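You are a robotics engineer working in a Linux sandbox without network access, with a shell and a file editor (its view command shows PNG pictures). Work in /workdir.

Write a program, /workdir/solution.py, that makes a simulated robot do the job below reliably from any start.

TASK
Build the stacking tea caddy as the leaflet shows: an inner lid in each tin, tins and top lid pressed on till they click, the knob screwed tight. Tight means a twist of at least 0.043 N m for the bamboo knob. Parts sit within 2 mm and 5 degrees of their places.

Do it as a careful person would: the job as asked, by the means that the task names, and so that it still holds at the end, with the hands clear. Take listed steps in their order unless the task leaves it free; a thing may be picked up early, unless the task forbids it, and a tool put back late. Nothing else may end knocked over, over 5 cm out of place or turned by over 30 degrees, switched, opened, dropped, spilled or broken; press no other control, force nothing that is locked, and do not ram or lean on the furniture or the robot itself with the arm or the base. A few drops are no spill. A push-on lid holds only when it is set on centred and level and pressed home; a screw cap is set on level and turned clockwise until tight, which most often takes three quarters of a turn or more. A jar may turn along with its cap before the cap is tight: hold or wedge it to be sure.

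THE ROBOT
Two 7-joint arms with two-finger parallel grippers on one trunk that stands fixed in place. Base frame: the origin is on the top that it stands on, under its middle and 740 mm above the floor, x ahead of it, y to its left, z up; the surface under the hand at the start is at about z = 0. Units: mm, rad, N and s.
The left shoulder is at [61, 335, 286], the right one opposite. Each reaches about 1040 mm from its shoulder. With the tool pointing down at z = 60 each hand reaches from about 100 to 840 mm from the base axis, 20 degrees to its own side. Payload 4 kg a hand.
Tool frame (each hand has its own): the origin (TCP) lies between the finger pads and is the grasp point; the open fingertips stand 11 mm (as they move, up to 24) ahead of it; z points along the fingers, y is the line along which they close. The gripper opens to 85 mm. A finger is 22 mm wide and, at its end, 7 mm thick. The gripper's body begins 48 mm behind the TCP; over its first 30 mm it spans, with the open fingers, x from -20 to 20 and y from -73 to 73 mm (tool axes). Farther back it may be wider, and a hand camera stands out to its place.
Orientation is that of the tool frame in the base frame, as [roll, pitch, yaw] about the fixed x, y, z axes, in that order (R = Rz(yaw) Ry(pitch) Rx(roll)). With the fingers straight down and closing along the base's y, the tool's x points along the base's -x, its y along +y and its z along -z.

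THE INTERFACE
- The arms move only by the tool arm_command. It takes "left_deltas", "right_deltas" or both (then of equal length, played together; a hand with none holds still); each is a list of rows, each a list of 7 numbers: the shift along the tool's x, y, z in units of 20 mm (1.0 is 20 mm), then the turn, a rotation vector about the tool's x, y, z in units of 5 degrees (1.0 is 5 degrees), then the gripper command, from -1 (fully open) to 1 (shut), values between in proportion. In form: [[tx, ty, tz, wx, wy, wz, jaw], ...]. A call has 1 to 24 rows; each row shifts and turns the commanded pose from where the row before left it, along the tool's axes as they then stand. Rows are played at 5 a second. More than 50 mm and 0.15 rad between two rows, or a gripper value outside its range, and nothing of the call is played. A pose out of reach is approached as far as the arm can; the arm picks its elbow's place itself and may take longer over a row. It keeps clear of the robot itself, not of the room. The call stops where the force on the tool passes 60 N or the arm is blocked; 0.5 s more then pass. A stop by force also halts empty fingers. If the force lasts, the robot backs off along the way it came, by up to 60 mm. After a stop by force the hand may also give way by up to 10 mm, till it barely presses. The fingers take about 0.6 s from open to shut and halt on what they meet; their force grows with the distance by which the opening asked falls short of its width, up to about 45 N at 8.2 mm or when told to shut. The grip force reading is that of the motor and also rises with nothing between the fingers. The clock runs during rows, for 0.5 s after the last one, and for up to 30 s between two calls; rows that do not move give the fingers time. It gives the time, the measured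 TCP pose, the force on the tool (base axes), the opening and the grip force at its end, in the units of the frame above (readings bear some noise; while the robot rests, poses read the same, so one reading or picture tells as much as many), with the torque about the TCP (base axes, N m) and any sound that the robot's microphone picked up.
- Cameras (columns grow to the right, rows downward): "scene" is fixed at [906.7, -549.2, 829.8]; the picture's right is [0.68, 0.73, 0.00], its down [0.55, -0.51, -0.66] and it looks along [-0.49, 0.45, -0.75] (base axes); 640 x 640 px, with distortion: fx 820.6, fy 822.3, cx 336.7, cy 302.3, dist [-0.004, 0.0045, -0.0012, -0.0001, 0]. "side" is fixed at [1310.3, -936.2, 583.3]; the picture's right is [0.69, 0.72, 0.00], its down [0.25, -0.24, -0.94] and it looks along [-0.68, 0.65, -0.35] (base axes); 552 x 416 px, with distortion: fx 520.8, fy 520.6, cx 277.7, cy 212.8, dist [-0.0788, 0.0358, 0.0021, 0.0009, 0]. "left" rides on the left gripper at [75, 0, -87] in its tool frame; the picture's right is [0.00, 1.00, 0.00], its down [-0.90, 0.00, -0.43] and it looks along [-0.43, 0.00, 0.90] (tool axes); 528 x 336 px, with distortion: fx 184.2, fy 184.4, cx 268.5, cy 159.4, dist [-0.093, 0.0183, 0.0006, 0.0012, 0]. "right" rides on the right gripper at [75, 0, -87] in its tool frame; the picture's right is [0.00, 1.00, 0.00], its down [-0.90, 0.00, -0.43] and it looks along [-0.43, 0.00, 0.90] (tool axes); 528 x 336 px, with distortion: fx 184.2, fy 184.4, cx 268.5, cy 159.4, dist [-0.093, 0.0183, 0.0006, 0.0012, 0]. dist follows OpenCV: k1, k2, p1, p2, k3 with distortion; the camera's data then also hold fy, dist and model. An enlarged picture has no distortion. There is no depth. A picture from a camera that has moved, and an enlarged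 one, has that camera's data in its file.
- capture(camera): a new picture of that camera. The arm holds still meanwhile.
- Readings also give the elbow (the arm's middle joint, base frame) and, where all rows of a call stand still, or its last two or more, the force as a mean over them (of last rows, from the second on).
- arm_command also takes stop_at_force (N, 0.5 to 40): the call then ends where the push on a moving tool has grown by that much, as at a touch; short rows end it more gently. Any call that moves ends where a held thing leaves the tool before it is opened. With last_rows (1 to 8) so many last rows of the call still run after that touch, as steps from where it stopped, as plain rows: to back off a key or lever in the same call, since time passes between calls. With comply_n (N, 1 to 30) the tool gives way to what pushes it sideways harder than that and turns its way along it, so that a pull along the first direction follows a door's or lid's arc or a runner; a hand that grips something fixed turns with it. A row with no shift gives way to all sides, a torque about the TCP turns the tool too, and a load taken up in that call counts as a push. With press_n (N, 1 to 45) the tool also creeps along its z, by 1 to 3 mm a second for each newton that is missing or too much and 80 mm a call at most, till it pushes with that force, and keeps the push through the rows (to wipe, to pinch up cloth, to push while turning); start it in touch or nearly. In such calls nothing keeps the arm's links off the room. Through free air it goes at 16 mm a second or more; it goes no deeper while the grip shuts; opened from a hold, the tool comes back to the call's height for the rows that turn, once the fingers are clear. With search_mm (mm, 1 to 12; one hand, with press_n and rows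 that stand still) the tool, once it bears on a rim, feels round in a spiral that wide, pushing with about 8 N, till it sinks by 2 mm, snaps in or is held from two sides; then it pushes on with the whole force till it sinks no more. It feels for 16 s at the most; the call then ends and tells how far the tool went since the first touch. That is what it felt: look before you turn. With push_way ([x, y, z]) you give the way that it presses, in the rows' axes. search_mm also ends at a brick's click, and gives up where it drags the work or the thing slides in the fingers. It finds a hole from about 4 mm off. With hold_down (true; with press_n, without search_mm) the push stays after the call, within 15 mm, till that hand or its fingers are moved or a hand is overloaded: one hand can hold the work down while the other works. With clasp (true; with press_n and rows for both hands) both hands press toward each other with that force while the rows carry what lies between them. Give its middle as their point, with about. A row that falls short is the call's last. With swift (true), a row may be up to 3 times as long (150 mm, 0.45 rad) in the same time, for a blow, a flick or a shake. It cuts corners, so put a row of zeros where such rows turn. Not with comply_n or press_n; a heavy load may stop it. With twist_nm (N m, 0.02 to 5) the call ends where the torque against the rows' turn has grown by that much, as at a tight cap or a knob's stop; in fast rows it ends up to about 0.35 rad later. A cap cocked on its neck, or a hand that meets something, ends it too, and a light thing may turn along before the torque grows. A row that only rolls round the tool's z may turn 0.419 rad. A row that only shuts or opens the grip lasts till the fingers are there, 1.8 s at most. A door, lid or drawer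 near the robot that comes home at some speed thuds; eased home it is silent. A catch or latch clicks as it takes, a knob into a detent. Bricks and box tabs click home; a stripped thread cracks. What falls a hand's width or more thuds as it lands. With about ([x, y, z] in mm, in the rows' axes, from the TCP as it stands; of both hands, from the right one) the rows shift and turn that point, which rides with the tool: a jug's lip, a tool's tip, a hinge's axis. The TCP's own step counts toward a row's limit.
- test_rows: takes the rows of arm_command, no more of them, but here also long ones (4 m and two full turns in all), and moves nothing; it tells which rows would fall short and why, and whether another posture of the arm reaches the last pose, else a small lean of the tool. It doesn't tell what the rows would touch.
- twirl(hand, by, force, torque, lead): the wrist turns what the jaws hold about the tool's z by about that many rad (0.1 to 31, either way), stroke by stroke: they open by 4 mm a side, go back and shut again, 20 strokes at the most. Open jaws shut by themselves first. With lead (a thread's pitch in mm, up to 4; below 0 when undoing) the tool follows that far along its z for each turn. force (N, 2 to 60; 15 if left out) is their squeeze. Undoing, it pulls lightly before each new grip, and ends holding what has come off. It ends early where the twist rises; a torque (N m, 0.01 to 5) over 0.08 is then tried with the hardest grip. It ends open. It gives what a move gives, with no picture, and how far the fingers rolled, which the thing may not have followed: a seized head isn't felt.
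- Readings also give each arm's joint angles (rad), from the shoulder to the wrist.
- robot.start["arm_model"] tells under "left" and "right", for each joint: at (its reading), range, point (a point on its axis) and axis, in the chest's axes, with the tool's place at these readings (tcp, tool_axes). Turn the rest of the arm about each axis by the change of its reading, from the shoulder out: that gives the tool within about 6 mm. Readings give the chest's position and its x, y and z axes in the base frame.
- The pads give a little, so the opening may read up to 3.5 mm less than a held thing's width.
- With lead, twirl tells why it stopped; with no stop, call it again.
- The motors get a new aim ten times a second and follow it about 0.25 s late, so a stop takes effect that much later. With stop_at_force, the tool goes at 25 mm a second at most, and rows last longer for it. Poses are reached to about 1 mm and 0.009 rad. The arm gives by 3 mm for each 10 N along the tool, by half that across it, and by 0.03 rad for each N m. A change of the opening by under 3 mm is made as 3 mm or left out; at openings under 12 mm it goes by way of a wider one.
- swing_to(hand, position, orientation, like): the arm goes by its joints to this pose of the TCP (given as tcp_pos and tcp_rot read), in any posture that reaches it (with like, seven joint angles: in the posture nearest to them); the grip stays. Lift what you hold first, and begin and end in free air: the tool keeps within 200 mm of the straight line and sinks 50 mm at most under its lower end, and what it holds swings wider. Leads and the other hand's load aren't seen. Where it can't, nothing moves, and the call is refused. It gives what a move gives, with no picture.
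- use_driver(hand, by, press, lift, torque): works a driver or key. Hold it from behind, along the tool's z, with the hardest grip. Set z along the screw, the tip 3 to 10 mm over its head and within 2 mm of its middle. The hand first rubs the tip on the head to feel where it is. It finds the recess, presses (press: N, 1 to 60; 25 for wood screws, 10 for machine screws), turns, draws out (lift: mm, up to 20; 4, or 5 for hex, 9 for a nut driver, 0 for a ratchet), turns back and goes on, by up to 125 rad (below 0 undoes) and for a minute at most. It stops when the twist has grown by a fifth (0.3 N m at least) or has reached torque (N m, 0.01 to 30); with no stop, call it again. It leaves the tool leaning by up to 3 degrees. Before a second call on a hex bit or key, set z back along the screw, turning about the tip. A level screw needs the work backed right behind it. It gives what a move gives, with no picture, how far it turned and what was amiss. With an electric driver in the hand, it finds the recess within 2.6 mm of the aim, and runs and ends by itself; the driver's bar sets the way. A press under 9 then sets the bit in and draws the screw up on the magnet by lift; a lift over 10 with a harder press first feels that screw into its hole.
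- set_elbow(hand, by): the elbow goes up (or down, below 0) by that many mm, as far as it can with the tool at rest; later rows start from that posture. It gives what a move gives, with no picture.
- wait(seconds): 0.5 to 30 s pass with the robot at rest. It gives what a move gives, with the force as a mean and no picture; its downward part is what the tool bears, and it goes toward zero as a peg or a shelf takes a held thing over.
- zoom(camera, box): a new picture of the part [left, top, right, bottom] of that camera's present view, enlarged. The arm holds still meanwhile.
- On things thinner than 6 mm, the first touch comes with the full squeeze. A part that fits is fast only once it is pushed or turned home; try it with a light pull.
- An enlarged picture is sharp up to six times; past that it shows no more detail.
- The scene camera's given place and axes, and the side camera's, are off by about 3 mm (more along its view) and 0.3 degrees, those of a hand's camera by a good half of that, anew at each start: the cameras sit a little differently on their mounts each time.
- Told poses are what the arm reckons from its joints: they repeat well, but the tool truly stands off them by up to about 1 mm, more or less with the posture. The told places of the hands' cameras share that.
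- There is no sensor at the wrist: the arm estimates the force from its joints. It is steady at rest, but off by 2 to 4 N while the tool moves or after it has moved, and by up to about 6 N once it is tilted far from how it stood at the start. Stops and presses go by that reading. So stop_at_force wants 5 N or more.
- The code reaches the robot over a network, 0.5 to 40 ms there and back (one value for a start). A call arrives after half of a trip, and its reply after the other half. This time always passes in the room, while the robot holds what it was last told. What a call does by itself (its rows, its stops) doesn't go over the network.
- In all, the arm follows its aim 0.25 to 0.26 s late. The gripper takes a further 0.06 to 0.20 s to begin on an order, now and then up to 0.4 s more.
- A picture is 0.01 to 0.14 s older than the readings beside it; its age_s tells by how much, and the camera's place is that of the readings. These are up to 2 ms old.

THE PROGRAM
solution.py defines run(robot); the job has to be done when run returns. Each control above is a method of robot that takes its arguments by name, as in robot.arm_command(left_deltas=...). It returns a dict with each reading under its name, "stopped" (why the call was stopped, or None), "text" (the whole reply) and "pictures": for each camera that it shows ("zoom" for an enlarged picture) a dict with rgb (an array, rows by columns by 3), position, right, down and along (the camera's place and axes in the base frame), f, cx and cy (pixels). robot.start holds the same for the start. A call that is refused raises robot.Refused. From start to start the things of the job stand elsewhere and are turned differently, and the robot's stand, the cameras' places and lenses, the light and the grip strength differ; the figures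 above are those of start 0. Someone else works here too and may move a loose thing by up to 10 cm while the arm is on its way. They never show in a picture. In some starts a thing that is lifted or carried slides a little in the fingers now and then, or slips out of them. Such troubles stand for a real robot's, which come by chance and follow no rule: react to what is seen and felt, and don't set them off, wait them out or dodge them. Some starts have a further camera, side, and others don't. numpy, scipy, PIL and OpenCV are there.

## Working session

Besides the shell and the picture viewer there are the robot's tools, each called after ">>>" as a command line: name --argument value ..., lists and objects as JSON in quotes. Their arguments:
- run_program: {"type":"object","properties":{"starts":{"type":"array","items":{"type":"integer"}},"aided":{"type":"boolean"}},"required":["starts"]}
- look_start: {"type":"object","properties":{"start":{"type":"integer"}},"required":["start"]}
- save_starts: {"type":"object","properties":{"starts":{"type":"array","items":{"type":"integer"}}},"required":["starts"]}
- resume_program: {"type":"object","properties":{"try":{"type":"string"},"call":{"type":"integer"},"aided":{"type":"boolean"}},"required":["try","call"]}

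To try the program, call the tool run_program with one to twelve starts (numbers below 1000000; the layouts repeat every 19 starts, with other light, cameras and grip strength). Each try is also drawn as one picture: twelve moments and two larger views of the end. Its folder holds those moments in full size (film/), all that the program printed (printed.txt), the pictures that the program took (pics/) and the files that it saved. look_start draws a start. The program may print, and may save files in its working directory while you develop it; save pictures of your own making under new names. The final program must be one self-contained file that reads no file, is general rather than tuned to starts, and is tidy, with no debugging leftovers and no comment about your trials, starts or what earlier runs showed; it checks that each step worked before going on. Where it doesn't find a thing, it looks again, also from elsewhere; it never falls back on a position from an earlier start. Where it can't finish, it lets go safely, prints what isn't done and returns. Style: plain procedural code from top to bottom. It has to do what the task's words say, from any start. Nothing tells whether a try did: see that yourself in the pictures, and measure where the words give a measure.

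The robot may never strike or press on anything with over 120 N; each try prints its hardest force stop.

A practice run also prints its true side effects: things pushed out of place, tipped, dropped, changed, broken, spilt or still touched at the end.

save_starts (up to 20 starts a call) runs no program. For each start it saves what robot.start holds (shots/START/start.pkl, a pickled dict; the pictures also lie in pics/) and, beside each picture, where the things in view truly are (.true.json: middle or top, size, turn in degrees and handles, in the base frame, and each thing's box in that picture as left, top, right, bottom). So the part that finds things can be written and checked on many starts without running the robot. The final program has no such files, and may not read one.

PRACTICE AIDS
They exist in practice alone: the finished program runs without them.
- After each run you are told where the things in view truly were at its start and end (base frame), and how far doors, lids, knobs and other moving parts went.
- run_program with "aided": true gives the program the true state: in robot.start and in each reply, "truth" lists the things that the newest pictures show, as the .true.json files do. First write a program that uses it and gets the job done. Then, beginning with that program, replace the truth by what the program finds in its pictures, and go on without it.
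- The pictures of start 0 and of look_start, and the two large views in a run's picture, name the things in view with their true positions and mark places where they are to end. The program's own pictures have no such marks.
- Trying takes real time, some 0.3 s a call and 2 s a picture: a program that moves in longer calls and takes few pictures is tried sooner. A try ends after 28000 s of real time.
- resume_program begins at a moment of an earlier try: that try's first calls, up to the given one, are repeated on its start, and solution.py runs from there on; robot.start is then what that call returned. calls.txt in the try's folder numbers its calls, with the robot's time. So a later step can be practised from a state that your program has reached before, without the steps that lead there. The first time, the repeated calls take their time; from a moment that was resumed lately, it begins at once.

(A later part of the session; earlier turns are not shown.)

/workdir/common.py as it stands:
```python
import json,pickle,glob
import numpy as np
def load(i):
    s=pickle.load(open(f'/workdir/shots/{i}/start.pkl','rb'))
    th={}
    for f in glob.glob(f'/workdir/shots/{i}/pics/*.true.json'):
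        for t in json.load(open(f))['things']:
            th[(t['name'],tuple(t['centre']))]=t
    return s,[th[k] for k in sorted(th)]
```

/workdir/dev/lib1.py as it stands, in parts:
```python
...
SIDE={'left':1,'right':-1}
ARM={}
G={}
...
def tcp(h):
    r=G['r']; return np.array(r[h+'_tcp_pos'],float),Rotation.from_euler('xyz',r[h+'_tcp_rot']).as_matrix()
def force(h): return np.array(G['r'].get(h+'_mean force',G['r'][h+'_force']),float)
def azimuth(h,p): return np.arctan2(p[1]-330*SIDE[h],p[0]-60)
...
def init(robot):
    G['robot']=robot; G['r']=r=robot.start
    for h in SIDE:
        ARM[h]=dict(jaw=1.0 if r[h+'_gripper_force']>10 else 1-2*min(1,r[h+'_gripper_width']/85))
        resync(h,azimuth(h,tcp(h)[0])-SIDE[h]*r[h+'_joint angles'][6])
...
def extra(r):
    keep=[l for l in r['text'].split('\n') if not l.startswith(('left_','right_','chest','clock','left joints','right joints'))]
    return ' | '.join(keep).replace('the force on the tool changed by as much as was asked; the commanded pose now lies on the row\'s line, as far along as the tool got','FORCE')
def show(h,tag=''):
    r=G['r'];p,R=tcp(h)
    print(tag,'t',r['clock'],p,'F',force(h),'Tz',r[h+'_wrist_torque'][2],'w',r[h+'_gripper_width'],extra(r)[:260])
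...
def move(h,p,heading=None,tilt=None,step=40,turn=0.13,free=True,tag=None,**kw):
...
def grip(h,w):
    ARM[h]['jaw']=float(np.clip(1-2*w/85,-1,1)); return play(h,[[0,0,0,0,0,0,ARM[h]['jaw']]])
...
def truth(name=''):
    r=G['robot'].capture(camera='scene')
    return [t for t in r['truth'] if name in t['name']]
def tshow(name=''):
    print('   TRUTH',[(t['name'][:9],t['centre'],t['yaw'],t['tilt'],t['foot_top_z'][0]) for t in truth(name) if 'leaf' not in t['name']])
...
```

```bash
cd /workdir; ls; ls dev runs; cat dev/lib1.py; cat dev/e5.py
```

```text
common.py
dev
pics
runs
shots
solution.py
start0
dev:
e1.py
e2.py
e3.py
e4.py
e5.py
geo.py
kin.py
lib0.py
lib1.py
mont.py
pj.py

runs:
002_start4
004_start14
005_start0
006_start0
007_start0
008_start0
009_start0
010_start0
011_start0
011_start17
012_start1
import numpy as np, json, pickle
from scipy.spatial.transform import Rotation
np.set_printoptions(precision=2,suppress=True,linewidth=170)
SIDE={'left':1,'right':-1}
ARM={}
G={}
class Trouble(Exception): pass
def frame(heading,tilt=0.0):
    return Rotation.from_euler('ZY',[heading,-tilt]).as_matrix()@np.diag([1.,-1,-1])
def wrap(a): return (a+np.pi)%(2*np.pi)-np.pi
def tcp(h):
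    r=G['r']; return np.array(r[h+'_tcp_pos'],float),Rotation.from_euler('xyz',r[h+'_tcp_rot']).as_matrix()
def force(h): return np.array(G['r'].get(h+'_mean force',G['r'][h+'_force']),float)
def azimuth(h,p): return np.arctan2(p[1]-330*SIDE[h],p[0]-60)
def resync(h,near=None):
    a=ARM[h]; p,R=tcp(h)
    hd=np.arctan2(R[0,1],-R[1,1])
    near=a['heading'] if near is None else near
    a.update(p=p,R=R,heading=near+wrap(hd-near),tilt=np.arctan2(R[2,0],-R[2,2]),n=1)
def init(robot):
    G['robot']=robot; G['r']=r=robot.start
    for h in SIDE:
        ARM[h]=dict(jaw=1.0 if r[h+'_gripper_force']>10 else 1-2*min(1,r[h+'_gripper_width']/85))
        resync(h,azimuth(h,tcp(h)[0])-SIDE[h]*r[h+'_joint angles'][6])
def rows_along(h,path,step=40,turn=0.13):
    a=ARM[h]; p,R,hd,tl=a['p'],a['R'],a['heading'],a['tilt']; rows=[]
    for p1,h1,t1 in path:
        p1=np.array(p1,float)
        n=int(max(1,np.ceil(np.linalg.norm(p1-p)/step),np.ceil(np.hypot(h1-hd,t1-tl)/turn)))
        for k in range(1,n+1):
            R1=frame(hd+(h1-hd)*k/n,tl+(t1-tl)*k/n)
            w=np.degrees(Rotation.from_matrix(R.T@R1).as_rotvec())/5
            rows.append([float(x) for x in (*(R.T@(p1-p)/n/20),*w,a['jaw'])]); R=R1
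        p,hd,tl=p1,h1,t1
    return rows
def extra(r):
    keep=[l for l in r['text'].split('\n') if not l.startswith(('left_','right_','chest','clock','left joints','right joints'))]
    return ' | '.join(keep).replace('the force on the tool changed by as much as was asked; the commanded pose now lies on the row\'s line, as far along as the tool got','FORCE')
def show(h,tag=''):
    r=G['r'];p,R=tcp(h)
    print(tag,'t',r['clock'],p,'F',force(h),'Tz',r[h+'_wrist_torque'][2],'w',r[h+'_gripper_width'],extra(r)[:260])
def play(h,rows,**kw):
    for i in range(0,len(rows),24):
        G['r']=r=G['robot'].arm_command(**{h+'_deltas':rows[i:i+24]},**kw)
        if 'out of reach' in r['text']: raise Trouble(r['text'])
        if r['stopped']: break
    return r
def move(h,p,heading=None,tilt=None,step=40,turn=0.13,free=True,tag=None,**kw):
    a=ARM[h]; p=np.array(p,float)
    heading=a['heading'] if heading is None else heading; tilt=a['tilt'] if tilt is None else tilt
    r=play(h,rows_along(h,[(p,heading,tilt)],step,turn),**kw)
    R=frame(heading,tilt); pm,Rm=tcp(h)
    a.update(p=p,R=R,heading=heading,tilt=tilt)
    if r['stopped']:
        if 'stop_at_force' not in kw and 'twist_nm' not in kw: raise Trouble(r['text'])
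        if 'twist_nm' in kw: resync(h)
        else: a['p']=np.r_[p[:2],pm[2]]
    elif free and not kw:
        a['n']=min(a['n']+1,4)
        a['p']=p+(pm-p)/a['n']
        a['R']=Rotation.from_rotvec(Rotation.from_matrix(Rm@R.T).as_rotvec()/a['n']).as_matrix()@R
    if tag: show(h,tag+' err %s'%(pm-p))
    return r
def grip(h,w):
    ARM[h]['jaw']=float(np.clip(1-2*w/85,-1,1)); return play(h,[[0,0,0,0,0,0,ARM[h]['jaw']]])
def rest(h,n=2): return play(h,[[0,0,0,0,0,0,ARM[h]['jaw']]]*n)
def truth(name=''):
    r=G['robot'].capture(camera='scene')
    return [t for t in r['truth'] if name in t['name']]
def tshow(name=''):
    print('   TRUTH',[(t['name'][:9],t['centre'],t['yaw'],t['tilt'],t['foot_top_z'][0]) for t in truth(name) if 'leaf' not in t['name']])
def proj(c,P):
    d=np.atleast_2d(P)-c['position'];z=d@c['along'];x=d@c['right']/z;y=d@c['down']/z
    if 'dist' in c:
        k1,k2,p1,p2,k3=c['dist'];r2=x*x+y*y;g=1+k1*r2+k2*r2**2+k3*r2**3
        x,y=x*g+2*p1*x*y+p2*(r2+2*x*x),y*g+p1*(r2+2*y*y)+2*p2*x*y
    return np.c_[c['cx']+c['f']*x,c['cy']+c.get('fy',c['f'])*y]
def zoom_at(cam,P,rad):
    c=G['robot'].capture(camera=cam)['pictures'][cam]
    u=proj(c,np.array(P,float))[0];h=rad*c['f']/((np.array(P)-c['position'])@c['along'])
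    H,W=c['rgb'].shape[:2]
    box=[int(max(0,u[0]-h*W/H)),int(max(0,u[1]-h)),int(min(W,u[0]+h*W/H)),int(min(H,u[1]+h))]
    r=G['robot'].zoom(camera=cam,box=box)
    return r['pictures']['zoom']
def press(h,limit,until='snap',verbose=True):
    """own force loop, lateral force nulled"""
    a=ARM[h]; f0=G['f0']; heard=''
    for k in range(16):
        f=force(h)-f0
        if f[2]>limit or until in heard: break
        d=np.r_[np.clip(0.12*f[:2],-0.8,0.8),-min(3.0,0.4*(limit+2-f[2]))]
        r=move(h,a['p']+d,free=False); heard+=r['text']
        if verbose: show(h,'   press %s'%(force(h)-f0))
    return until in heard
def pick(h,xy,z,w,zs):
    a=ARM[h]
    move(h,[*a['p'][:2],zs])
    a['jaw']=1-2*w/85
    move(h,[*xy,zs],azimuth(h,xy),0)
    move(h,[*xy,z+60]); zoom_at(h,[*xy,z-10],50)
    move(h,[*xy,z],tag='at')
    grip(h,0)
    move(h,[*xy,zs],tag='lift'); zoom_at(h,[*xy,zs-10],50)
def run(robot):
    init(robot)
    h='right'
    T={t['name']+str(i if 'inner' in t['name'] else ''):t['centre'][:2] for i,t in enumerate(robot.start['truth'])}
    F=np.array(T['bamboo caddy foot']); hd=azimuth(h,F)
    move('left',[*tcp('left')[0][:2],430]);move('left',[330,430,430],azimuth('left',[330,430]))
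    move(h,[*F,200],hd)
    for dh in (-1.6,1.6,0):
        move(h,[*F,100],hd+dh); zoom_at(h,[*F,20],65)
    base=22
    for k,col in enumerate(['green','red','blue','top']):
        name=col+' stacking tin' if k<3 else 'top lid'
        gz=42 if k<3 else 22
        pick(h,T[name],gz,85,base+gz+70)
        move(h,[*F,base+gz+70],hd)
        move(h,[*F,base+gz+24],tag='over'); G['f0']=force(h)
        zoom_at(h,[*F,base+30],60)
        move(h,[*F,base+gz-6],step=3,tag='touch',stop_at_force=6)
        press(h,45)
        move(h,[*ARM[h]['p'][:2],tcp(h)[0][2]],free=False,tag='unload')
        grip(h,85); show(h,'open')
        move(h,[*F,base+57+70],tag='up')
        tshow()
        zoom_at(h,[*F,base+45],50)
        if k==3: break
        pick(h,T['inner lid%d'%k],31,45,base+57+60)
        move(h,[*F,base+57+60],hd)
        move(h,[*F,base+57+38],tag='over'); G['f0']=force(h)
        zoom_at(h,[*F,base+60],50)
        move(h,[*F,base+57+15],step=3,tag='touch',stop_at_force=6)
        press(h,10)
        move(h,[*ARM[h]['p'][:2],tcp(h)[0][2]],free=False,tag='unload')
        grip(h,30)
        move(h,[*F,base+57+70],tag='up')
        grip(h,85)
        zoom_at(h,[*F,base+55],50)
        base+=48
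    top=base+33
    pick(h,T['bamboo knob'],30,60,top+70)
    move(h,[*F,top+70],hd)
    move(h,[*F,top+37],tag='over'); G['f0']=force(h)
    zoom_at(h,[*F,top+5],40)
    move(h,[*F,top+14],step=3,tag='touch',stop_at_force=6)
    tshow()
```

```bash
cd /workdir; cat dev/common.py dev/pj.py dev/kin.py dev/mont.py dev/geo.py; cat shots/0/pics/*scene*.true.json | head -80; ls shots/0 shots/0/pics
```

```text
import numpy as np
def proj(c,P):
    d=np.atleast_2d(P)-c['position'];z=d@c['along'];x=d@c['right']/z;y=d@c['down']/z
    if 'dist' in c:
        k1,k2,p1,p2,k3=c['dist'];r2=x*x+y*y;g=1+k1*r2+k2*r2**2+k3*r2**3
        x,y=x*g+2*p1*x*y+p2*(r2+2*x*x),y*g+p1*(r2+2*y*y)+2*p2*x*y
    return np.c_[c['cx']+c['f']*x,c['cy']+c.get('fy',c['f'])*y]
import json,cv2
def loadpic(f):
    c=json.load(open(f.replace('.png','.json')))
    c={k:(np.array(v,float) if isinstance(v,list) else v) for k,v in c.items()}
    c['rgb']=cv2.imread(f)[...,::-1].copy()
    return c
import numpy as np, pickle
from scipy.spatial.transform import Rotation as Rot
np.set_printoptions(precision=3,suppress=True,linewidth=150)
def down(yaw=0,tilt=0):
    return Rot.from_euler('z',yaw).as_matrix()@Rot.from_euler('y',-tilt).as_matrix()@np.diag([-1.,1,-1])
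def fk(m,chest,q):
    R=np.eye(3);t=np.array(chest,float);P=[];A=[]
    for a,p,d in zip(np.array(m['axis']),np.array(m['point']),np.array(q)-m['at']):
        P.append(R@p+t);A.append(R@a)
        Rj=Rot.from_rotvec(a/np.linalg.norm(a)*d).as_matrix()
        t=t+R@(p-Rj@p);R=R@Rj
    return R@m['tcp']+t,R@np.array(m['tool_axes']).T,np.array(P),np.array(A)
if __name__=='__main__':
  for st in (0,14):
    s=pickle.load(open(f'../shots/{st}/start.pkl','rb'))
    for h in ('left','right'):
        m=s['arm_model'][h]
        for q in ([0,0.4,0,1.5,0,1.2416,0],[0,0.4,0,1.5,0,1.2416,1.0],[0.5,0.4,0,1.5,0,1.2416,0],[0,0,0,0,0,0,0]):
            p,R,P,A=fk(m,s['chest position'],q)
            print(st,h,q,p,'z',R[:,2],'yaw',np.arctan2(-R[1,0],-R[0,0]).round(3))
    print(P)
import sys,glob
from PIL import Image, ImageDraw
def mont(fs,out,cols=3,scale=1.0):
    ims=[Image.open(f).convert('RGB') for f in fs]
    ims=[i.resize((int(i.width*scale),int(i.height*scale)),Image.LANCZOS) for i in ims]
    w=max(i.width for i in ims);h=max(i.height for i in ims)
    W=Image.new('RGB',(w*cols,h*((len(ims)+cols-1)//cols)))
    for k,i in enumerate(ims):
        ImageDraw.Draw(i).text((3,3),fs[k].split('/')[-1],fill=(255,255,0))
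        W.paste(i,(w*(k%cols),h*(k//cols)))
    W.save(out)
if __name__=='__main__':
    mont(sys.argv[4:],sys.argv[1],int(sys.argv[2]),float(sys.argv[3]))
import pickle,cv2,numpy as np
from pj import proj
def kind(n): return 'tin' if 'tin' in n else 'inner' if 'inner' in n else 'top' if 'top' in n else 'knob' if 'knob' in n else 'foot'
if __name__=='__main__':
    D=pickle.load(open('../runs/011_start17/geo.pkl','rb'))
    print([t['name'] for t,_,_ in pickle.load(open('../runs/011_start0/geo.pkl','rb'))][::2],[t['name'] for t,_,_ in D][::2])
    # near-side profile: unwarp so that rows are heights on the axis plane, with a mm grid
    out=[]
    from pj import loadpic
    D.append((dict(name='foot',centre=[470,-50,19]),'side',loadpic('../runs/006_start0/pics/017_zoom.png')))
    D.append((dict(name='foot',centre=[430,50,19]),'scene',loadpic('../runs/002_start4/pics/005_zoom.png')))
    for k in ('tin','inner','top','knob','foot'):
      col=[]
      for camn in ('side','scene'):
        t,cam,c=[d for d in D if kind(d[0]['name'])==k and d[1]==camn][0]
        P0=np.array([*t['centre'][:2],0.]); d=P0-c['position']; d/=np.linalg.norm(d)
        ex=np.cross(d,[0,0,1]);ex/=np.linalg.norm(ex);ey=np.cross(ex,d)
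        print(k,camn,'elev',np.degrees(np.arcsin(-d[2])))
        s=dict(tin=6,inner=7,top=7,knob=10,foot=4)[k]
        u,v=np.meshgrid((np.arange(480)-240)/s,(240-np.arange(480))/s+t['centre'][2]*ey[2])
        m=proj(c,P0+u.reshape(-1,1)*ex+v.reshape(-1,1)*ey).reshape(480,480,2).astype(np.float32)
        im=cv2.remap(c['rgb'],m[...,0],m[...,1],cv2.INTER_CUBIC)
        col.append((255*(im/255.)**0.65).astype(np.uint8))
      out.append(np.vstack(col))
    cv2.imwrite('/tmp/a.png',np.hstack(out)[...,::-1])
{"time_s": 0.0, "things": [{"name": "inner lid", "centre": [345.0, -71.0, 8.0], "size": [52.0, 52.0, 16.0], "yaw": -67.0, "tilt": 0, "foot_top_z": [0.0, 16.0], "box": [294, 286, 332, 317]}, {"name": "inner lid", "centre": [224.0, -218.0, 8.0], "size": [52.0, 52.0, 16.0], "yaw": 43.0, "tilt": 0, "foot_top_z": [0.0, 16.0], "box": [152, 294, 191, 324]}, {"name": "inner lid", "centre": [482.0, 96.0, 8.0], "size": [52.0, 52.0, 16.0], "yaw": 34.0, "tilt": 0, "foot_top_z": [0.0, 16.0], "box": [452, 279, 490, 309]}, {"name": "green stacking tin", "centre": [697.0, -74.0, 29.0], "size": [57.0, 57.0, 57.0], "yaw": 17.0, "tilt": 0, "foot_top_z": [0.0, 57.0], "box": [492, 427, 550, 496]}, {"name": "red stacking tin", "centre": [352.0, 36.0, 29.0], "size": [57.0, 57.0, 57.0], "yaw": 36.0, "tilt": 0, "foot_top_z": [0.0, 57.0], "box": [353, 226, 395, 283]}, {"name": "blue stacking tin", "centre": [162.0, 111.0, 29.0], "size": [57.0, 57.0, 57.0], "yaw": 9.0, "tilt": 0, "foot_top_z": [0.0, 57.0], "box": [302, 141, 339, 192]}, {"name": "top lid", "centre": [602.0, -255.0, 17.0], "size": [57.0, 57.0, 33.0], "yaw": -81.0, "tilt": 0, "foot_top_z": [0.0, 33.0], "box": [319, 485, 372, 541]}, {"name": "bamboo knob", "centre": [535.0, -141.0, 13.0], "size": [28.0, 28.0, 25.0], "yaw": -171.0,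 "tilt": 0, "foot_top_z": [0.0, 25.0], "box": [365, 399, 389, 427]}, {"name": "leaflet", "centre": [443.0, 280.0, 133.0], "size": [420.0, 193.0, 265.0], "yaw": -7.0, "tilt": 0, "foot_top_z": [0.0, 265.0], "box": [393, 10, 677, 336]}, {"name": "bamboo caddy foot", "centre": [470.0, -50.0, 19.0], "size": [84.0, 84.0, 25.0], "yaw": 0.0, "tilt": 0, "foot_top_z": [6.0, 31.0], "box": [357, 314, 423, 369]}]}shots/0:
pics
start.pkl

shots/0/pics:
000_left.json
000_left.png
000_left.true.json
000_right.json
000_right.png
000_right.true.json
000_scene.json
000_scene.png
000_scene.true.json
000_side.json
000_side.png
000_side.true.jsoncat: dev/common.py: No such file or directory
```

View /workdir/start0/pics/000_scene.png

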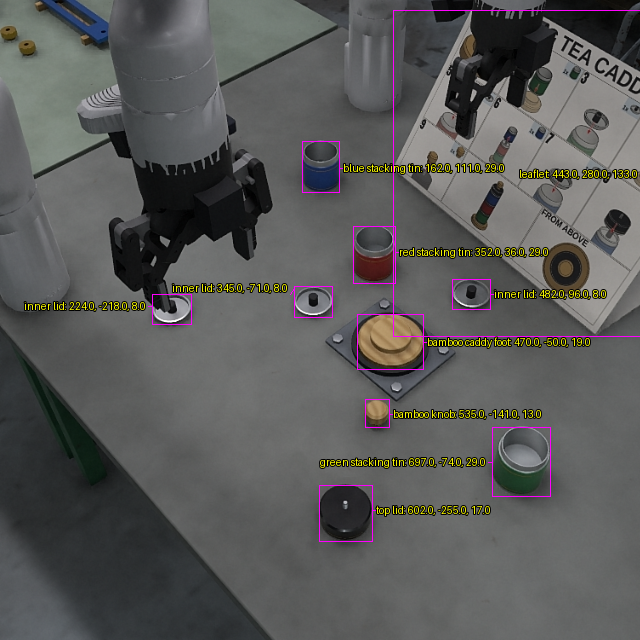

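```bash
cd /workdir; cat common.py; ls runs/012_start1; tail -60 runs/012_start1/printed.txt | cut -c1-260
```

```text
import json,pickle,glob
import numpy as np
def load(i):
    s=pickle.load(open(f'/workdir/shots/{i}/start.pkl','rb'))
    th={}
    for f in glob.glob(f'/workdir/shots/{i}/pics/*.true.json'):
        for t in json.load(open(f))['things']:
            th[(t['name'],tuple(t['centre']))]=t
    return s,[th[k] for k in sorted(th)]
calls.txt
film
film.png
pics
printed.txt
solution.py
   press [-2.2 -2.3 12. ] t 111.4 [470.2 -49.6 161.5] F [-1.2 -0.9 11.6] Tz -0.02 w 56.4 
   press [-2.4 -1.7 16. ] t 112.1 [470.2 -49.7 161.3] F [-1.4 -0.3 15.6] Tz -0.04 w 56.4 
   press [-5.9 -2.1 19.4] t 112.8 [469.9 -49.9 160.3] F [-4.9 -0.7 19. ] Tz -0.06 w 56.4 heard: snap, pop
unload err [-0.1  -0.02  0.2 ] t 113.5 [469.2 -50.7 160.5] F [1.  0.9 1.4] Tz -0.06 w 56.4 heard: snap
open t 114.6 [469.3 -50.5 160.5] F [1.38 0.17 0.92] Tz -0.09 w 85.2 
up err [ 0.  -0.1  0.8] t 115.8 [470.  -50.1 245.8] F [-0.1  0.8 -1.6] Tz 0.1 w 85.2 
   TRUTH [('inner lid', [470.0, -51.0, 81.0], 149.0, 0, 73.0), ('inner lid', [471.0, -51.0, 129.0], 64.0, 0, 121.0), ('inner lid', [553.0, 86.0, 8.0], 26.0, 0, 0.0), ('green sta', [470.0, -51.0, 51.0], 25.0, 0, 22.0), ('red stack', [470.0, -51.0, 99.0], 137.0,
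at err [0.4 2.6 6.3] t 120.3 [553.4  88.6  37.3] F [-1.6  0.2  7.8] Tz 0.1 w 46.0 
lift err [-0.2 -0.4 -1.2] t 123.3 [552.8  85.6 233.8] F [ 0.6  2.8 -1.5] Tz -0.09 w 0.0 
over err [-0.1  0.3 -1.4] t 125.6 [469.9 -49.7 211.6] F [ 0.1  0.5 -0.5] Tz 0.0 w 0.0 
touch err [-0.5 -0.2 -0.3] t 127.7 [469.5 -50.2 189.7] F [0.  2.1 1.4] Tz -0.1 w 0.0 
   press [-0.2  0.7  1. ] t 128.5 [469.6 -50.2 186.4] F [-0.1  1.2  0.5] Tz -0.03 w 0.0 
   press [ 0.8 -0.7 -0.4] t 129.2 [469.7 -49.9 183.1] F [ 0.9 -0.2 -0.9] Tz 0.01 w 0.0 
   press [ 0.3 -0.6 -0.3] t 129.9 [469.8 -50.  180.8] F [ 0.4 -0.1 -0.8] Tz -0.03 w 0.0 
   press [-2.5  0.8  0.5] t 130.6 [469.8 -49.9 177.5] F [-2.4  1.3  0. ] Tz 0.07 w 0.0 
   press [0.3 0.9 0.1] t 131.3 [470.1 -49.8 174.6] F [ 0.4  1.4 -0.4] Tz 0.08 w 0.0 
   press [-0.7  1.   0.1] t 132.0 [469.8 -50.1 172.1] F [-0.6  1.5 -0.4] Tz 0.05 w 0.0 
   press [-0.8  1.   0.9] t 132.7 [469.9 -50.  168.6] F [-0.7  1.5  0.4] Tz 0.04 w 0.0 
   press [ 1.  -0.7  1.4] t 133.4 [469.2 -48.7 165.3] F [ 1.1 -0.2  0.9] Tz 0.09 w 0.0 
   press [-0.1 -2.   3.8] t 134.2 [469.5 -49.2 164.2] F [ 0.  -1.5  3.3] Tz 0.07 w 0.0 
   press [-1.6 -2.4  8.1] t 134.9 [469.6 -49.2 164.1] F [-1.5 -1.9  7.6] Tz 0.07 w 0.0 
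   press [-2.5 -2.3 11.6] t 135.6 [469.7 -49.2 164. ] F [-2.4 -1.8 11.1] Tz 0.06 w 0.0 
unload err [0.13 0.35 0.3 ] t 136.3 [469.7 -49.7 164.3] F [-1.1 -0.2  1.2] Tz 0.05 w 0.0 
up err [ 0.1  0.4 -0.5] t 142.9 [470.1 -49.6 244.5] F [-1.2  0.9 -4.6] Tz 0.07 w 18.8 
Traceback (most recent call last):
  File "solution.py", line 117, in run
    pick(h,T[name],gz,85,base+gz+70)
    ~~~~^^^^^^^^^^^^^^^^^^^^^^^^^^^^
  File "solution.py", line 100, in pick
    move(h,[*xy,z+60]); zoom_at(h,[*xy,z-10],50)
    ~~~~^^^^^^^^^^^^^^
  File "solution.py", line 55, in move
    if 'stop_at_force' not in kw and 'twist_nm' not in kw: raise Trouble(r['text'])
                                                           ^^^^^^^^^^^^^^^^^^^^^^^^
<run_path>.Trouble: clock: 153.8
left_tcp_pos: [329.8, 429.4, 430.7]
left_tcp_rot: [-3.138, -0.002, 0.354]
left_force: [1.3, -0.1, 0.1]
left_wrist_torque: [0.06, 0.09, -0.04]
left_gripper_width: 85.2
left_gripper_force: 0.1
left_joint angles: [-0.332, -0.061, 0.021, 1.522, 0.005, 1.679, -0.003]
left_elbow: [33.9, 326.8, 705.9]
right_tcp_pos: [511.9, -190.4, 191.6]
right_tcp_rot: [3.13, -0.005, 0.295]
right_force: [-2.2, -0.8, 2.6]
right_wrist_torque: [-0.26, 0.67, -0.11]
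right_gripper_width: 18.8
right_gripper_force: 0.1
right_joint angles: [0.002, 0.541, -0.469, 1.587, 0.283, 1.077, -0.253]
right_elbow: [274.1, -336.2, 647.9]
right joints allow a turn about the tool's z of: [4.014, -4.014]
chest position: [0.1, -0.0, 285.8]
chest axes: [[1.0, 0.0, 0.0001], [0.0, 1.0, 0.0], [-0.0001, 0.0, 1.0]]
stops so far: 1, the hardest at 71 N
stopped in row 5 (right hand): the force on the tool passed its limit at 71 N (the readings are from after the stop); the commanded pose is now the measured one
```

```bash
cd /workdir; cat > dev/e6.py <<'EOF'
LOG=[]
def jac(h):
    m=G['model'][h]; R=np.eye(3); t=np.zeros(3); P=[];A=[]
    for a,p,d in zip(np.array(m['axis'],float),np.array(m['point'],float),np.array(G['r'][h+'_joint angles'])-m['at']):
        P.append(R@p+t);A.append(R@a)
        Rj=Rotation.from_rotvec(a/np.linalg.norm(a)*d).as_matrix()
        t=t+R@(p-Rj@p);R=R@Rj
    p=R@m['tcp']+t
    return np.r_[np.cross(A,p-np.array(P)).T,np.array(A).T]
def press2(h,limit,n=1):
    a=ARM[h]; f0=G['f0']; heard=''
    J=jac(h)[:3]/1000; C=J@np.diag([1/2000.]*4+[1/500.]*3)@J.T*1000+np.diag([.15,.15,.3])
    print('   C',C.ravel())
    for k in range(20):
        f=force(h)-f0
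        if f[2]>limit or heard.count('snap')-heard.count('pop')>=n: break
        d=C@np.r_[np.clip(0.6*f[:2],-3,3),-4.0]
        r=move(h,a['p']+d,free=False); heard+=r['text']
        LOG.append((h,a['p'].copy(),tcp(h)[0],force(h)-f0,jac(h),r[h+'_wrist_torque'],G['k']))
        print('   press',a['p']-tcp(h)[0],tcp(h)[0],force(h)-f0,r[h+'_wrist_torque'],extra(r))
    for k in range(3):
        f=force(h)-f0
        r=move(h,a['p']+C@np.r_[0.6*f[:2],f[2]*(0.5 if k<2 else 1)],free=False)
        print('   ease',a['p']-tcp(h)[0],tcp(h)[0],force(h)-f0,extra(r))
def pick(h,xy,z,w,zs):
    a=ARM[h]
    move(h,[*a['p'][:2],max(zs,a['p'][2])])
    a['jaw']=1-2*w/85
    move(h,[*xy,a['p'][2]],azimuth(h,xy),0)
    move(h,[*xy,z+60])
    xy=min((t['centre'][:2] for t in truth()),key=lambda c:np.hypot(*np.subtract(c,xy)))
    move(h,[*xy,z+60])
    move(h,[*xy,z])
    grip(h,0)
    move(h,[*xy,zs]); print('lift',G['r'][h+'_gripper_width'])
def park(h):
    move(h,[*tcp(h)[0][:2],430]);p=[330,430*SIDE[h],430];move(h,p,azimuth(h,p))
def run(robot):
    init(robot); G['model']=robot.start['arm_model']
    T={t['name']+str(i if 'inner' in t['name'] else ''):t['centre'][:2] for i,t in enumerate(robot.start['truth'])}
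    F=np.array(T['bamboo caddy foot'])
    park('left'); h='right'
    def hand(xy):
        nonlocal h
        g='right' if 260<np.hypot(xy[0]-60,xy[1]+330)<720 else 'left'
        if g!=h: park(h); h=g
        return azimuth(h,F)
    base=22
    for k,col in enumerate(['green','red','blue','top']):
        G['k']=k
        name=col+' stacking tin' if k<3 else 'top lid'
        gz=42 if k<3 else 22
        hd=hand(T[name])
        pick(h,T[name],gz,85,base+gz+70)
        move(h,[*F,base+gz+70],hd)
        move(h,[*F,base+gz+14]); G['f0']=force(h)
        move(h,[*F,base+gz-6],step=3,tag='touch',stop_at_force=6)
        press2(h,45)
        grip(h,85); show(h,'open')
        move(h,[*F,base+57+70])
        if k==3: break
        hd=hand(T['inner lid%d'%k])
        pick(h,T['inner lid%d'%k],31,45,base+57+60)
        move(h,[*F,base+57+60],hd)
        move(h,[*F,base+57+34]); G['f0']=force(h)
        move(h,[*F,base+57+15],step=3,tag='touch',stop_at_force=6)
        move(h,[*ARM[h]['p'][:2],tcp(h)[0][2]],free=False)
        grip(h,30)
        move(h,[*F,base+57+70])
        base+=48
    top=base+33
    hd=hand(T['bamboo knob'])
    pick(h,T['bamboo knob'],30,60,top+70)
    move(h,[*F,top+70],hd-2)
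    move(h,[*F,top+37],tag='over'); G['f0']=force(h)
    tshow()
    pickle.dump(LOG,open('log.pkl','wb'))
EOF
cat dev/lib1.py dev/e6.py > solution.py
```

```text
(no output)
```

>>> run_program --starts '[0]' --aided true

```text
start 0: the program crashed; ended at 13 s after 5 calls; force stops 0; side effects: none; picture: runs/013_start0/film.png
truly, at the start (base frame, mm): inner lid middle [345.0, -71.0, 8.0], turned -67.0 degrees; inner lid middle [224.0, -218.0, 8.0], turned 43.0 degrees; inner lid middle [482.0, 96.0, 8.0], turned 34.0 degrees; green stacking tin middle [697.0, -74.0, 29.0], turned 17.0 degrees; red stacking tin middle [352.0, 36.0, 29.0], turned 36.0 degrees; blue stacking tin middle [162.0, 111.0, 29.0], turned 9.0 degrees; top lid middle [602.0, -255.0, 17.0], turned -81.0 degrees; bamboo knob middle [535.0, -141.0, 13.0], turned -171.0 degrees; leaflet middle [443.0, 280.0, 133.0], turned -7.0 degrees; bamboo caddy foot middle [470.0, -50.0, 19.0], turned 0.0 degrees
truly, at the end (base frame, mm): inner lid middle [345.0, -71.0, 8.0], turned -67.0 degrees; inner lid middle [224.0, -218.0, 8.0], turned 43.0 degrees; inner lid middle [482.0, 96.0, 8.0], turned 34.0 degrees; green stacking tin middle [697.0, -74.0, 29.0], turned 17.0 degrees; red stacking tin middle [352.0, 36.0, 29.0], turned 36.0 degrees; blue stacking tin middle [162.0, 111.0, 29.0], turned 9.0 degrees; top lid middle [602.0, -255.0, 17.0], turned -81.0 degrees; bamboo knob middle [535.0, -141.0, 13.0], turned -171.0 degrees; bamboo caddy foot middle [470.0, -50.0, 19.0], turned 0.0 degrees; leaflet middle [443.0, 280.0, 133.0], turned -7.0 degrees
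Traceback (most recent call last):
  File "solution.py", line 148, in run
    pick(h,T[name],gz,85,base+gz+70)
    ~~~~^^^^^^^^^^^^^^^^^^^^^^^^^^^^
  File "solution.py", line 123, in pick
    move(h,[*xy,a['p'][2]],azimuth(h,xy),0)
    ~~~~^^^^^^^^^^^^^^^^^^^^^^^^^^^^^^^^^^^
  File "solution.py", line 51, in move
    r=play(h,rows_along(h,[(p,heading,tilt)],step,turn),**kw)
  File "solution.py", line 45, in play
    if 'out of reach' in r['text']: raise Trouble(r['text'])
                                    ^^^^^^^^^^^^^^^^^^^^^^^^
<run_path>.Trouble: clock: 13.4
left_tcp_pos: [329.9, 430.2, 430.2]
left_tcp_rot: [3.14, -0.002, 0.353]
left_force: [0.9, -1.9, 2.0]
left_wrist_torque: [0.21, 0.18, 0.13]
left_gripper_width: 85.3
left_gripper_force: 0.1
left_joint angles: [-0.325, -0.061, 0.033, 1.524, 0.0, 1.677, 0.005]
left_elbow: [33.9, 326.8, 706.1]
right_tcp_pos: [672.4, -96.4, 309.6]
right_tcp_rot: [3.138, 0.0, 0.663]
right_force: [-0.9, -0.3, 1.7]
right_wrist_torque: [-0.05, -0.16, -0.06]
right_gripper_width: 85.3
right_gripper_force: 0.0
right_joint angles: [0.354, 1.091, -0.562, 0.051, 0.552, 2.007, 0.281]
right_elbow: [410.8, -207.0, 483.0]
right hand out of reach, approached as far as the arm can: row 20 (row 20: joint 4, 6 at its end (1 is at the shoulder); short by 4.0 mm and 0.035 rad)
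right joints allow a turn about the tool's z of: [3.316, -2.793]
chest position: [-0.1, -0.0, 285.8]
chest axes: [[1.0, 0.0, 0.0], [0.0, 1.0, 0.0], [0.0, 0.0, 1.0]]
```

```bash
cd /workdir; python3 - <<'EOF'
s=open('dev/e6.py').read()
s=s.replace("move(h,[*xy,a['p'][2]],azimuth(h,xy),0)","""if a['p'][2]>300: move(h,[420,100*SIDE[h],320],azimuth(h,xy),0)
    move(h,[*xy,zs],azimuth(h,xy),0)""")
open('dev/e6.py','w').write(s)
EOF
cat dev/lib1.py dev/e6.py > solution.py
```

```text
(no output)
```

>>> run_program --starts '[0]' --aided true

```text
start 0: the program ran to its end; ended at 202 s after 169 calls; force stops 0; side effects: caddy knob is still touched; picture: runs/014_start0/film.png
truly, at the start (base frame, mm): inner lid middle [345.0, -71.0, 8.0], turned -67.0 degrees; inner lid middle [224.0, -218.0, 8.0], turned 43.0 degrees; inner lid middle [482.0, 96.0, 8.0], turned 34.0 degrees; green stacking tin middle [697.0, -74.0, 29.0], turned 17.0 degrees; red stacking tin middle [352.0, 36.0, 29.0], turned 36.0 degrees; blue stacking tin middle [162.0, 111.0, 29.0], turned 9.0 degrees; top lid middle [602.0, -255.0, 17.0], turned -81.0 degrees; bamboo knob middle [535.0, -141.0, 13.0], turned -171.0 degrees; leaflet middle [443.0, 280.0, 133.0], turned -7.0 degrees; bamboo caddy foot middle [470.0, -50.0, 19.0], turned 0.0 degrees
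truly, at the end (base frame, mm): inner lid middle [469.0, -51.0, 81.0], turned -73.0 degrees; inner lid middle [469.0, -51.0, 129.0], turned 73.0 degrees; inner lid middle [469.0, -51.0, 177.0], turned 22.0 degrees; green stacking tin middle [469.0, -51.0, 51.0], turned 29.0 degrees; red stacking tin middle [469.0, -51.0, 99.0], turned 19.0 degrees; blue stacking tin middle [469.0, -51.0, 147.0], turned -34.0 degrees; top lid middle [469.0, -51.0, 184.0], turned -54.0 degrees; bamboo knob middle [470.0, -50.0, 218.0], turned 86.0 degrees; bamboo caddy foot middle [469.0, -51.0, 19.0], turned 1.0 degrees; leaflet middle [443.0, 280.0, 133.0], turned -7.0 degrees
.5] [-0.33, 0.19, -0.05] 
   press [-0.08 -0.54 -3.61] [469.4 -50.4 189.6] [-0.1 -0.5  6.5] [-0.37, 0.2, -0.04] 
   press [-0.44 -0.92 -5.44] [469.5 -50.4 189.6] [-0.3 -0.6  8.3] [-0.39, 0.2, -0.05] 
   press [-0.86 -1.41 -7.18] [469.6 -50.3 189.5] [-0.8 -1.2 11.6] [-0.39, 0.24, -0.05] 
   press [-1.2  -1.98 -9.06] [469.5 -50.3 189.5] [-0.8 -1.  14.8] [-0.37, 0.24, -0.04] 
   press [ -1.75  -2.39 -10.74] [469.6 -50.4 189.3] [-1.  -0.8 17.8] [-0.38, 0.16, -0.01] 
   press [ -2.16  -2.83 -12.31] [469.5 -50.4 189. ] [-0.4 -0.1 20.5] [-0.35, 0.1, 0.01] 
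   press [ -2.52  -2.88 -13.54] [469.5 -50.6 188.4] [-0.5 -0.2 21.3] [-0.32, 0.06, 0.03] 
   press [ -2.9   -2.85 -13.58] [469.5 -50.9 186.6] [-0.1  0.9 22.5] [-0.25, -0.04, 0.09] 
   press [ -3.2   -2.99 -14.36] [469.5 -50.7 185.6] [-0.6  0.3 23.4] [-0.28, 0.03, -0.01] 
   press [ -3.22  -3.3  -15.99] [469.1 -50.5 185.4] [ 0.5 -0.2 25.6] [-0.2, 0.08, -0.01] 
   press [ -3.53  -3.7  -17.48] [469.3 -50.4 185.1] [-0.8 -0.6 28.9] [-0.15, 0.12, 0.02] 
   press [ -3.88  -3.88 -19.34] [469.2 -50.6 185.1] [-0.6 -0.2 30.5] [-0.16, 0.15, 0.02] 
   press [ -4.4   -4.25 -21.08] [469.3 -50.5 185. ] [-1.4 -0.7 34.1] [-0.18, 0.17, 0.02] 
   press [ -4.72  -4.75 -22.87] [469.  -50.4 184.9] [-0.1 -1.1 36.9] [-0.19, 0.19, -0.02] 
   press [ -4.97  -5.11 -24.52] [469.  -50.6 184.7] [-0.8  0.  39.5] [-0.15, 0.22, -0.05] 
   press [ -5.34  -5.41 -25.86] [468.9 -50.5 184.2] [-0.1 -0.8 41.7] [-0.24, 0.15, -0.02] 
   press [ -5.5   -5.67 -27.3 ] [468.8 -50.7 183.8] [-0.4  0.7 43.2] [-0.21, 0.17, -0.07] 
   press [ -5.78  -5.77 -29.11] [468.7 -50.6 183.8] [ 0.1 -0.2 46.5] [-0.19, 0.17, -0.06] 
   ease [ -4.5   -4.45 -18.58] [468.9 -50.7 183.8] [ 0.7  1.1 29.6] 
   ease [ -3.52  -3.31 -11.92] [469.  -50.7 183.9] [ 1.   1.1 18.9] 
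   ease [-1.29 -1.15 -3.99] [468.2 -51.5 184.6] [1.5 1.6 4.8] 
open t 185.4 [468.3 -51.6 184.7] F [0.07 1.86 1.79] Tz -0.08 w 85.3 
lift 27.4
over err [ 0.1  0.4 -0.5] t 201.7 [470.1 -49.6 235.5] F [-1.1  1.3  1.1] Tz -0.19 w 27.4 
   TRUTH [('inner lid', [469.0, -51.0, 81.0], -73.0, 0, 73.0), ('inner lid', [469.0, -51.0, 129.0], 73.0, 0, 121.0), ('inner lid', [469.0, -51.0, 177.0], 22.0, 0, 169.0), ('green sta', [469.0, -51.0, 51.0], 29.0, 0, 22.0), ('red stack', [469.0, -51.0, 99.0], 19.0, 0, 70.0), ('blue stac', [469.0, -51.0, 147.0], -34.0, 0, 118.0), ('top lid', [469.0, -51.0, 184.0], -54.0, 0, 168.0), ('bamboo kn', [470.0, -50.0, 218.0], 86.0, 0, 205.0), ('bamboo ca', [469.0, -51.0, 19.0], 1.0, 0, 6.0)]
```

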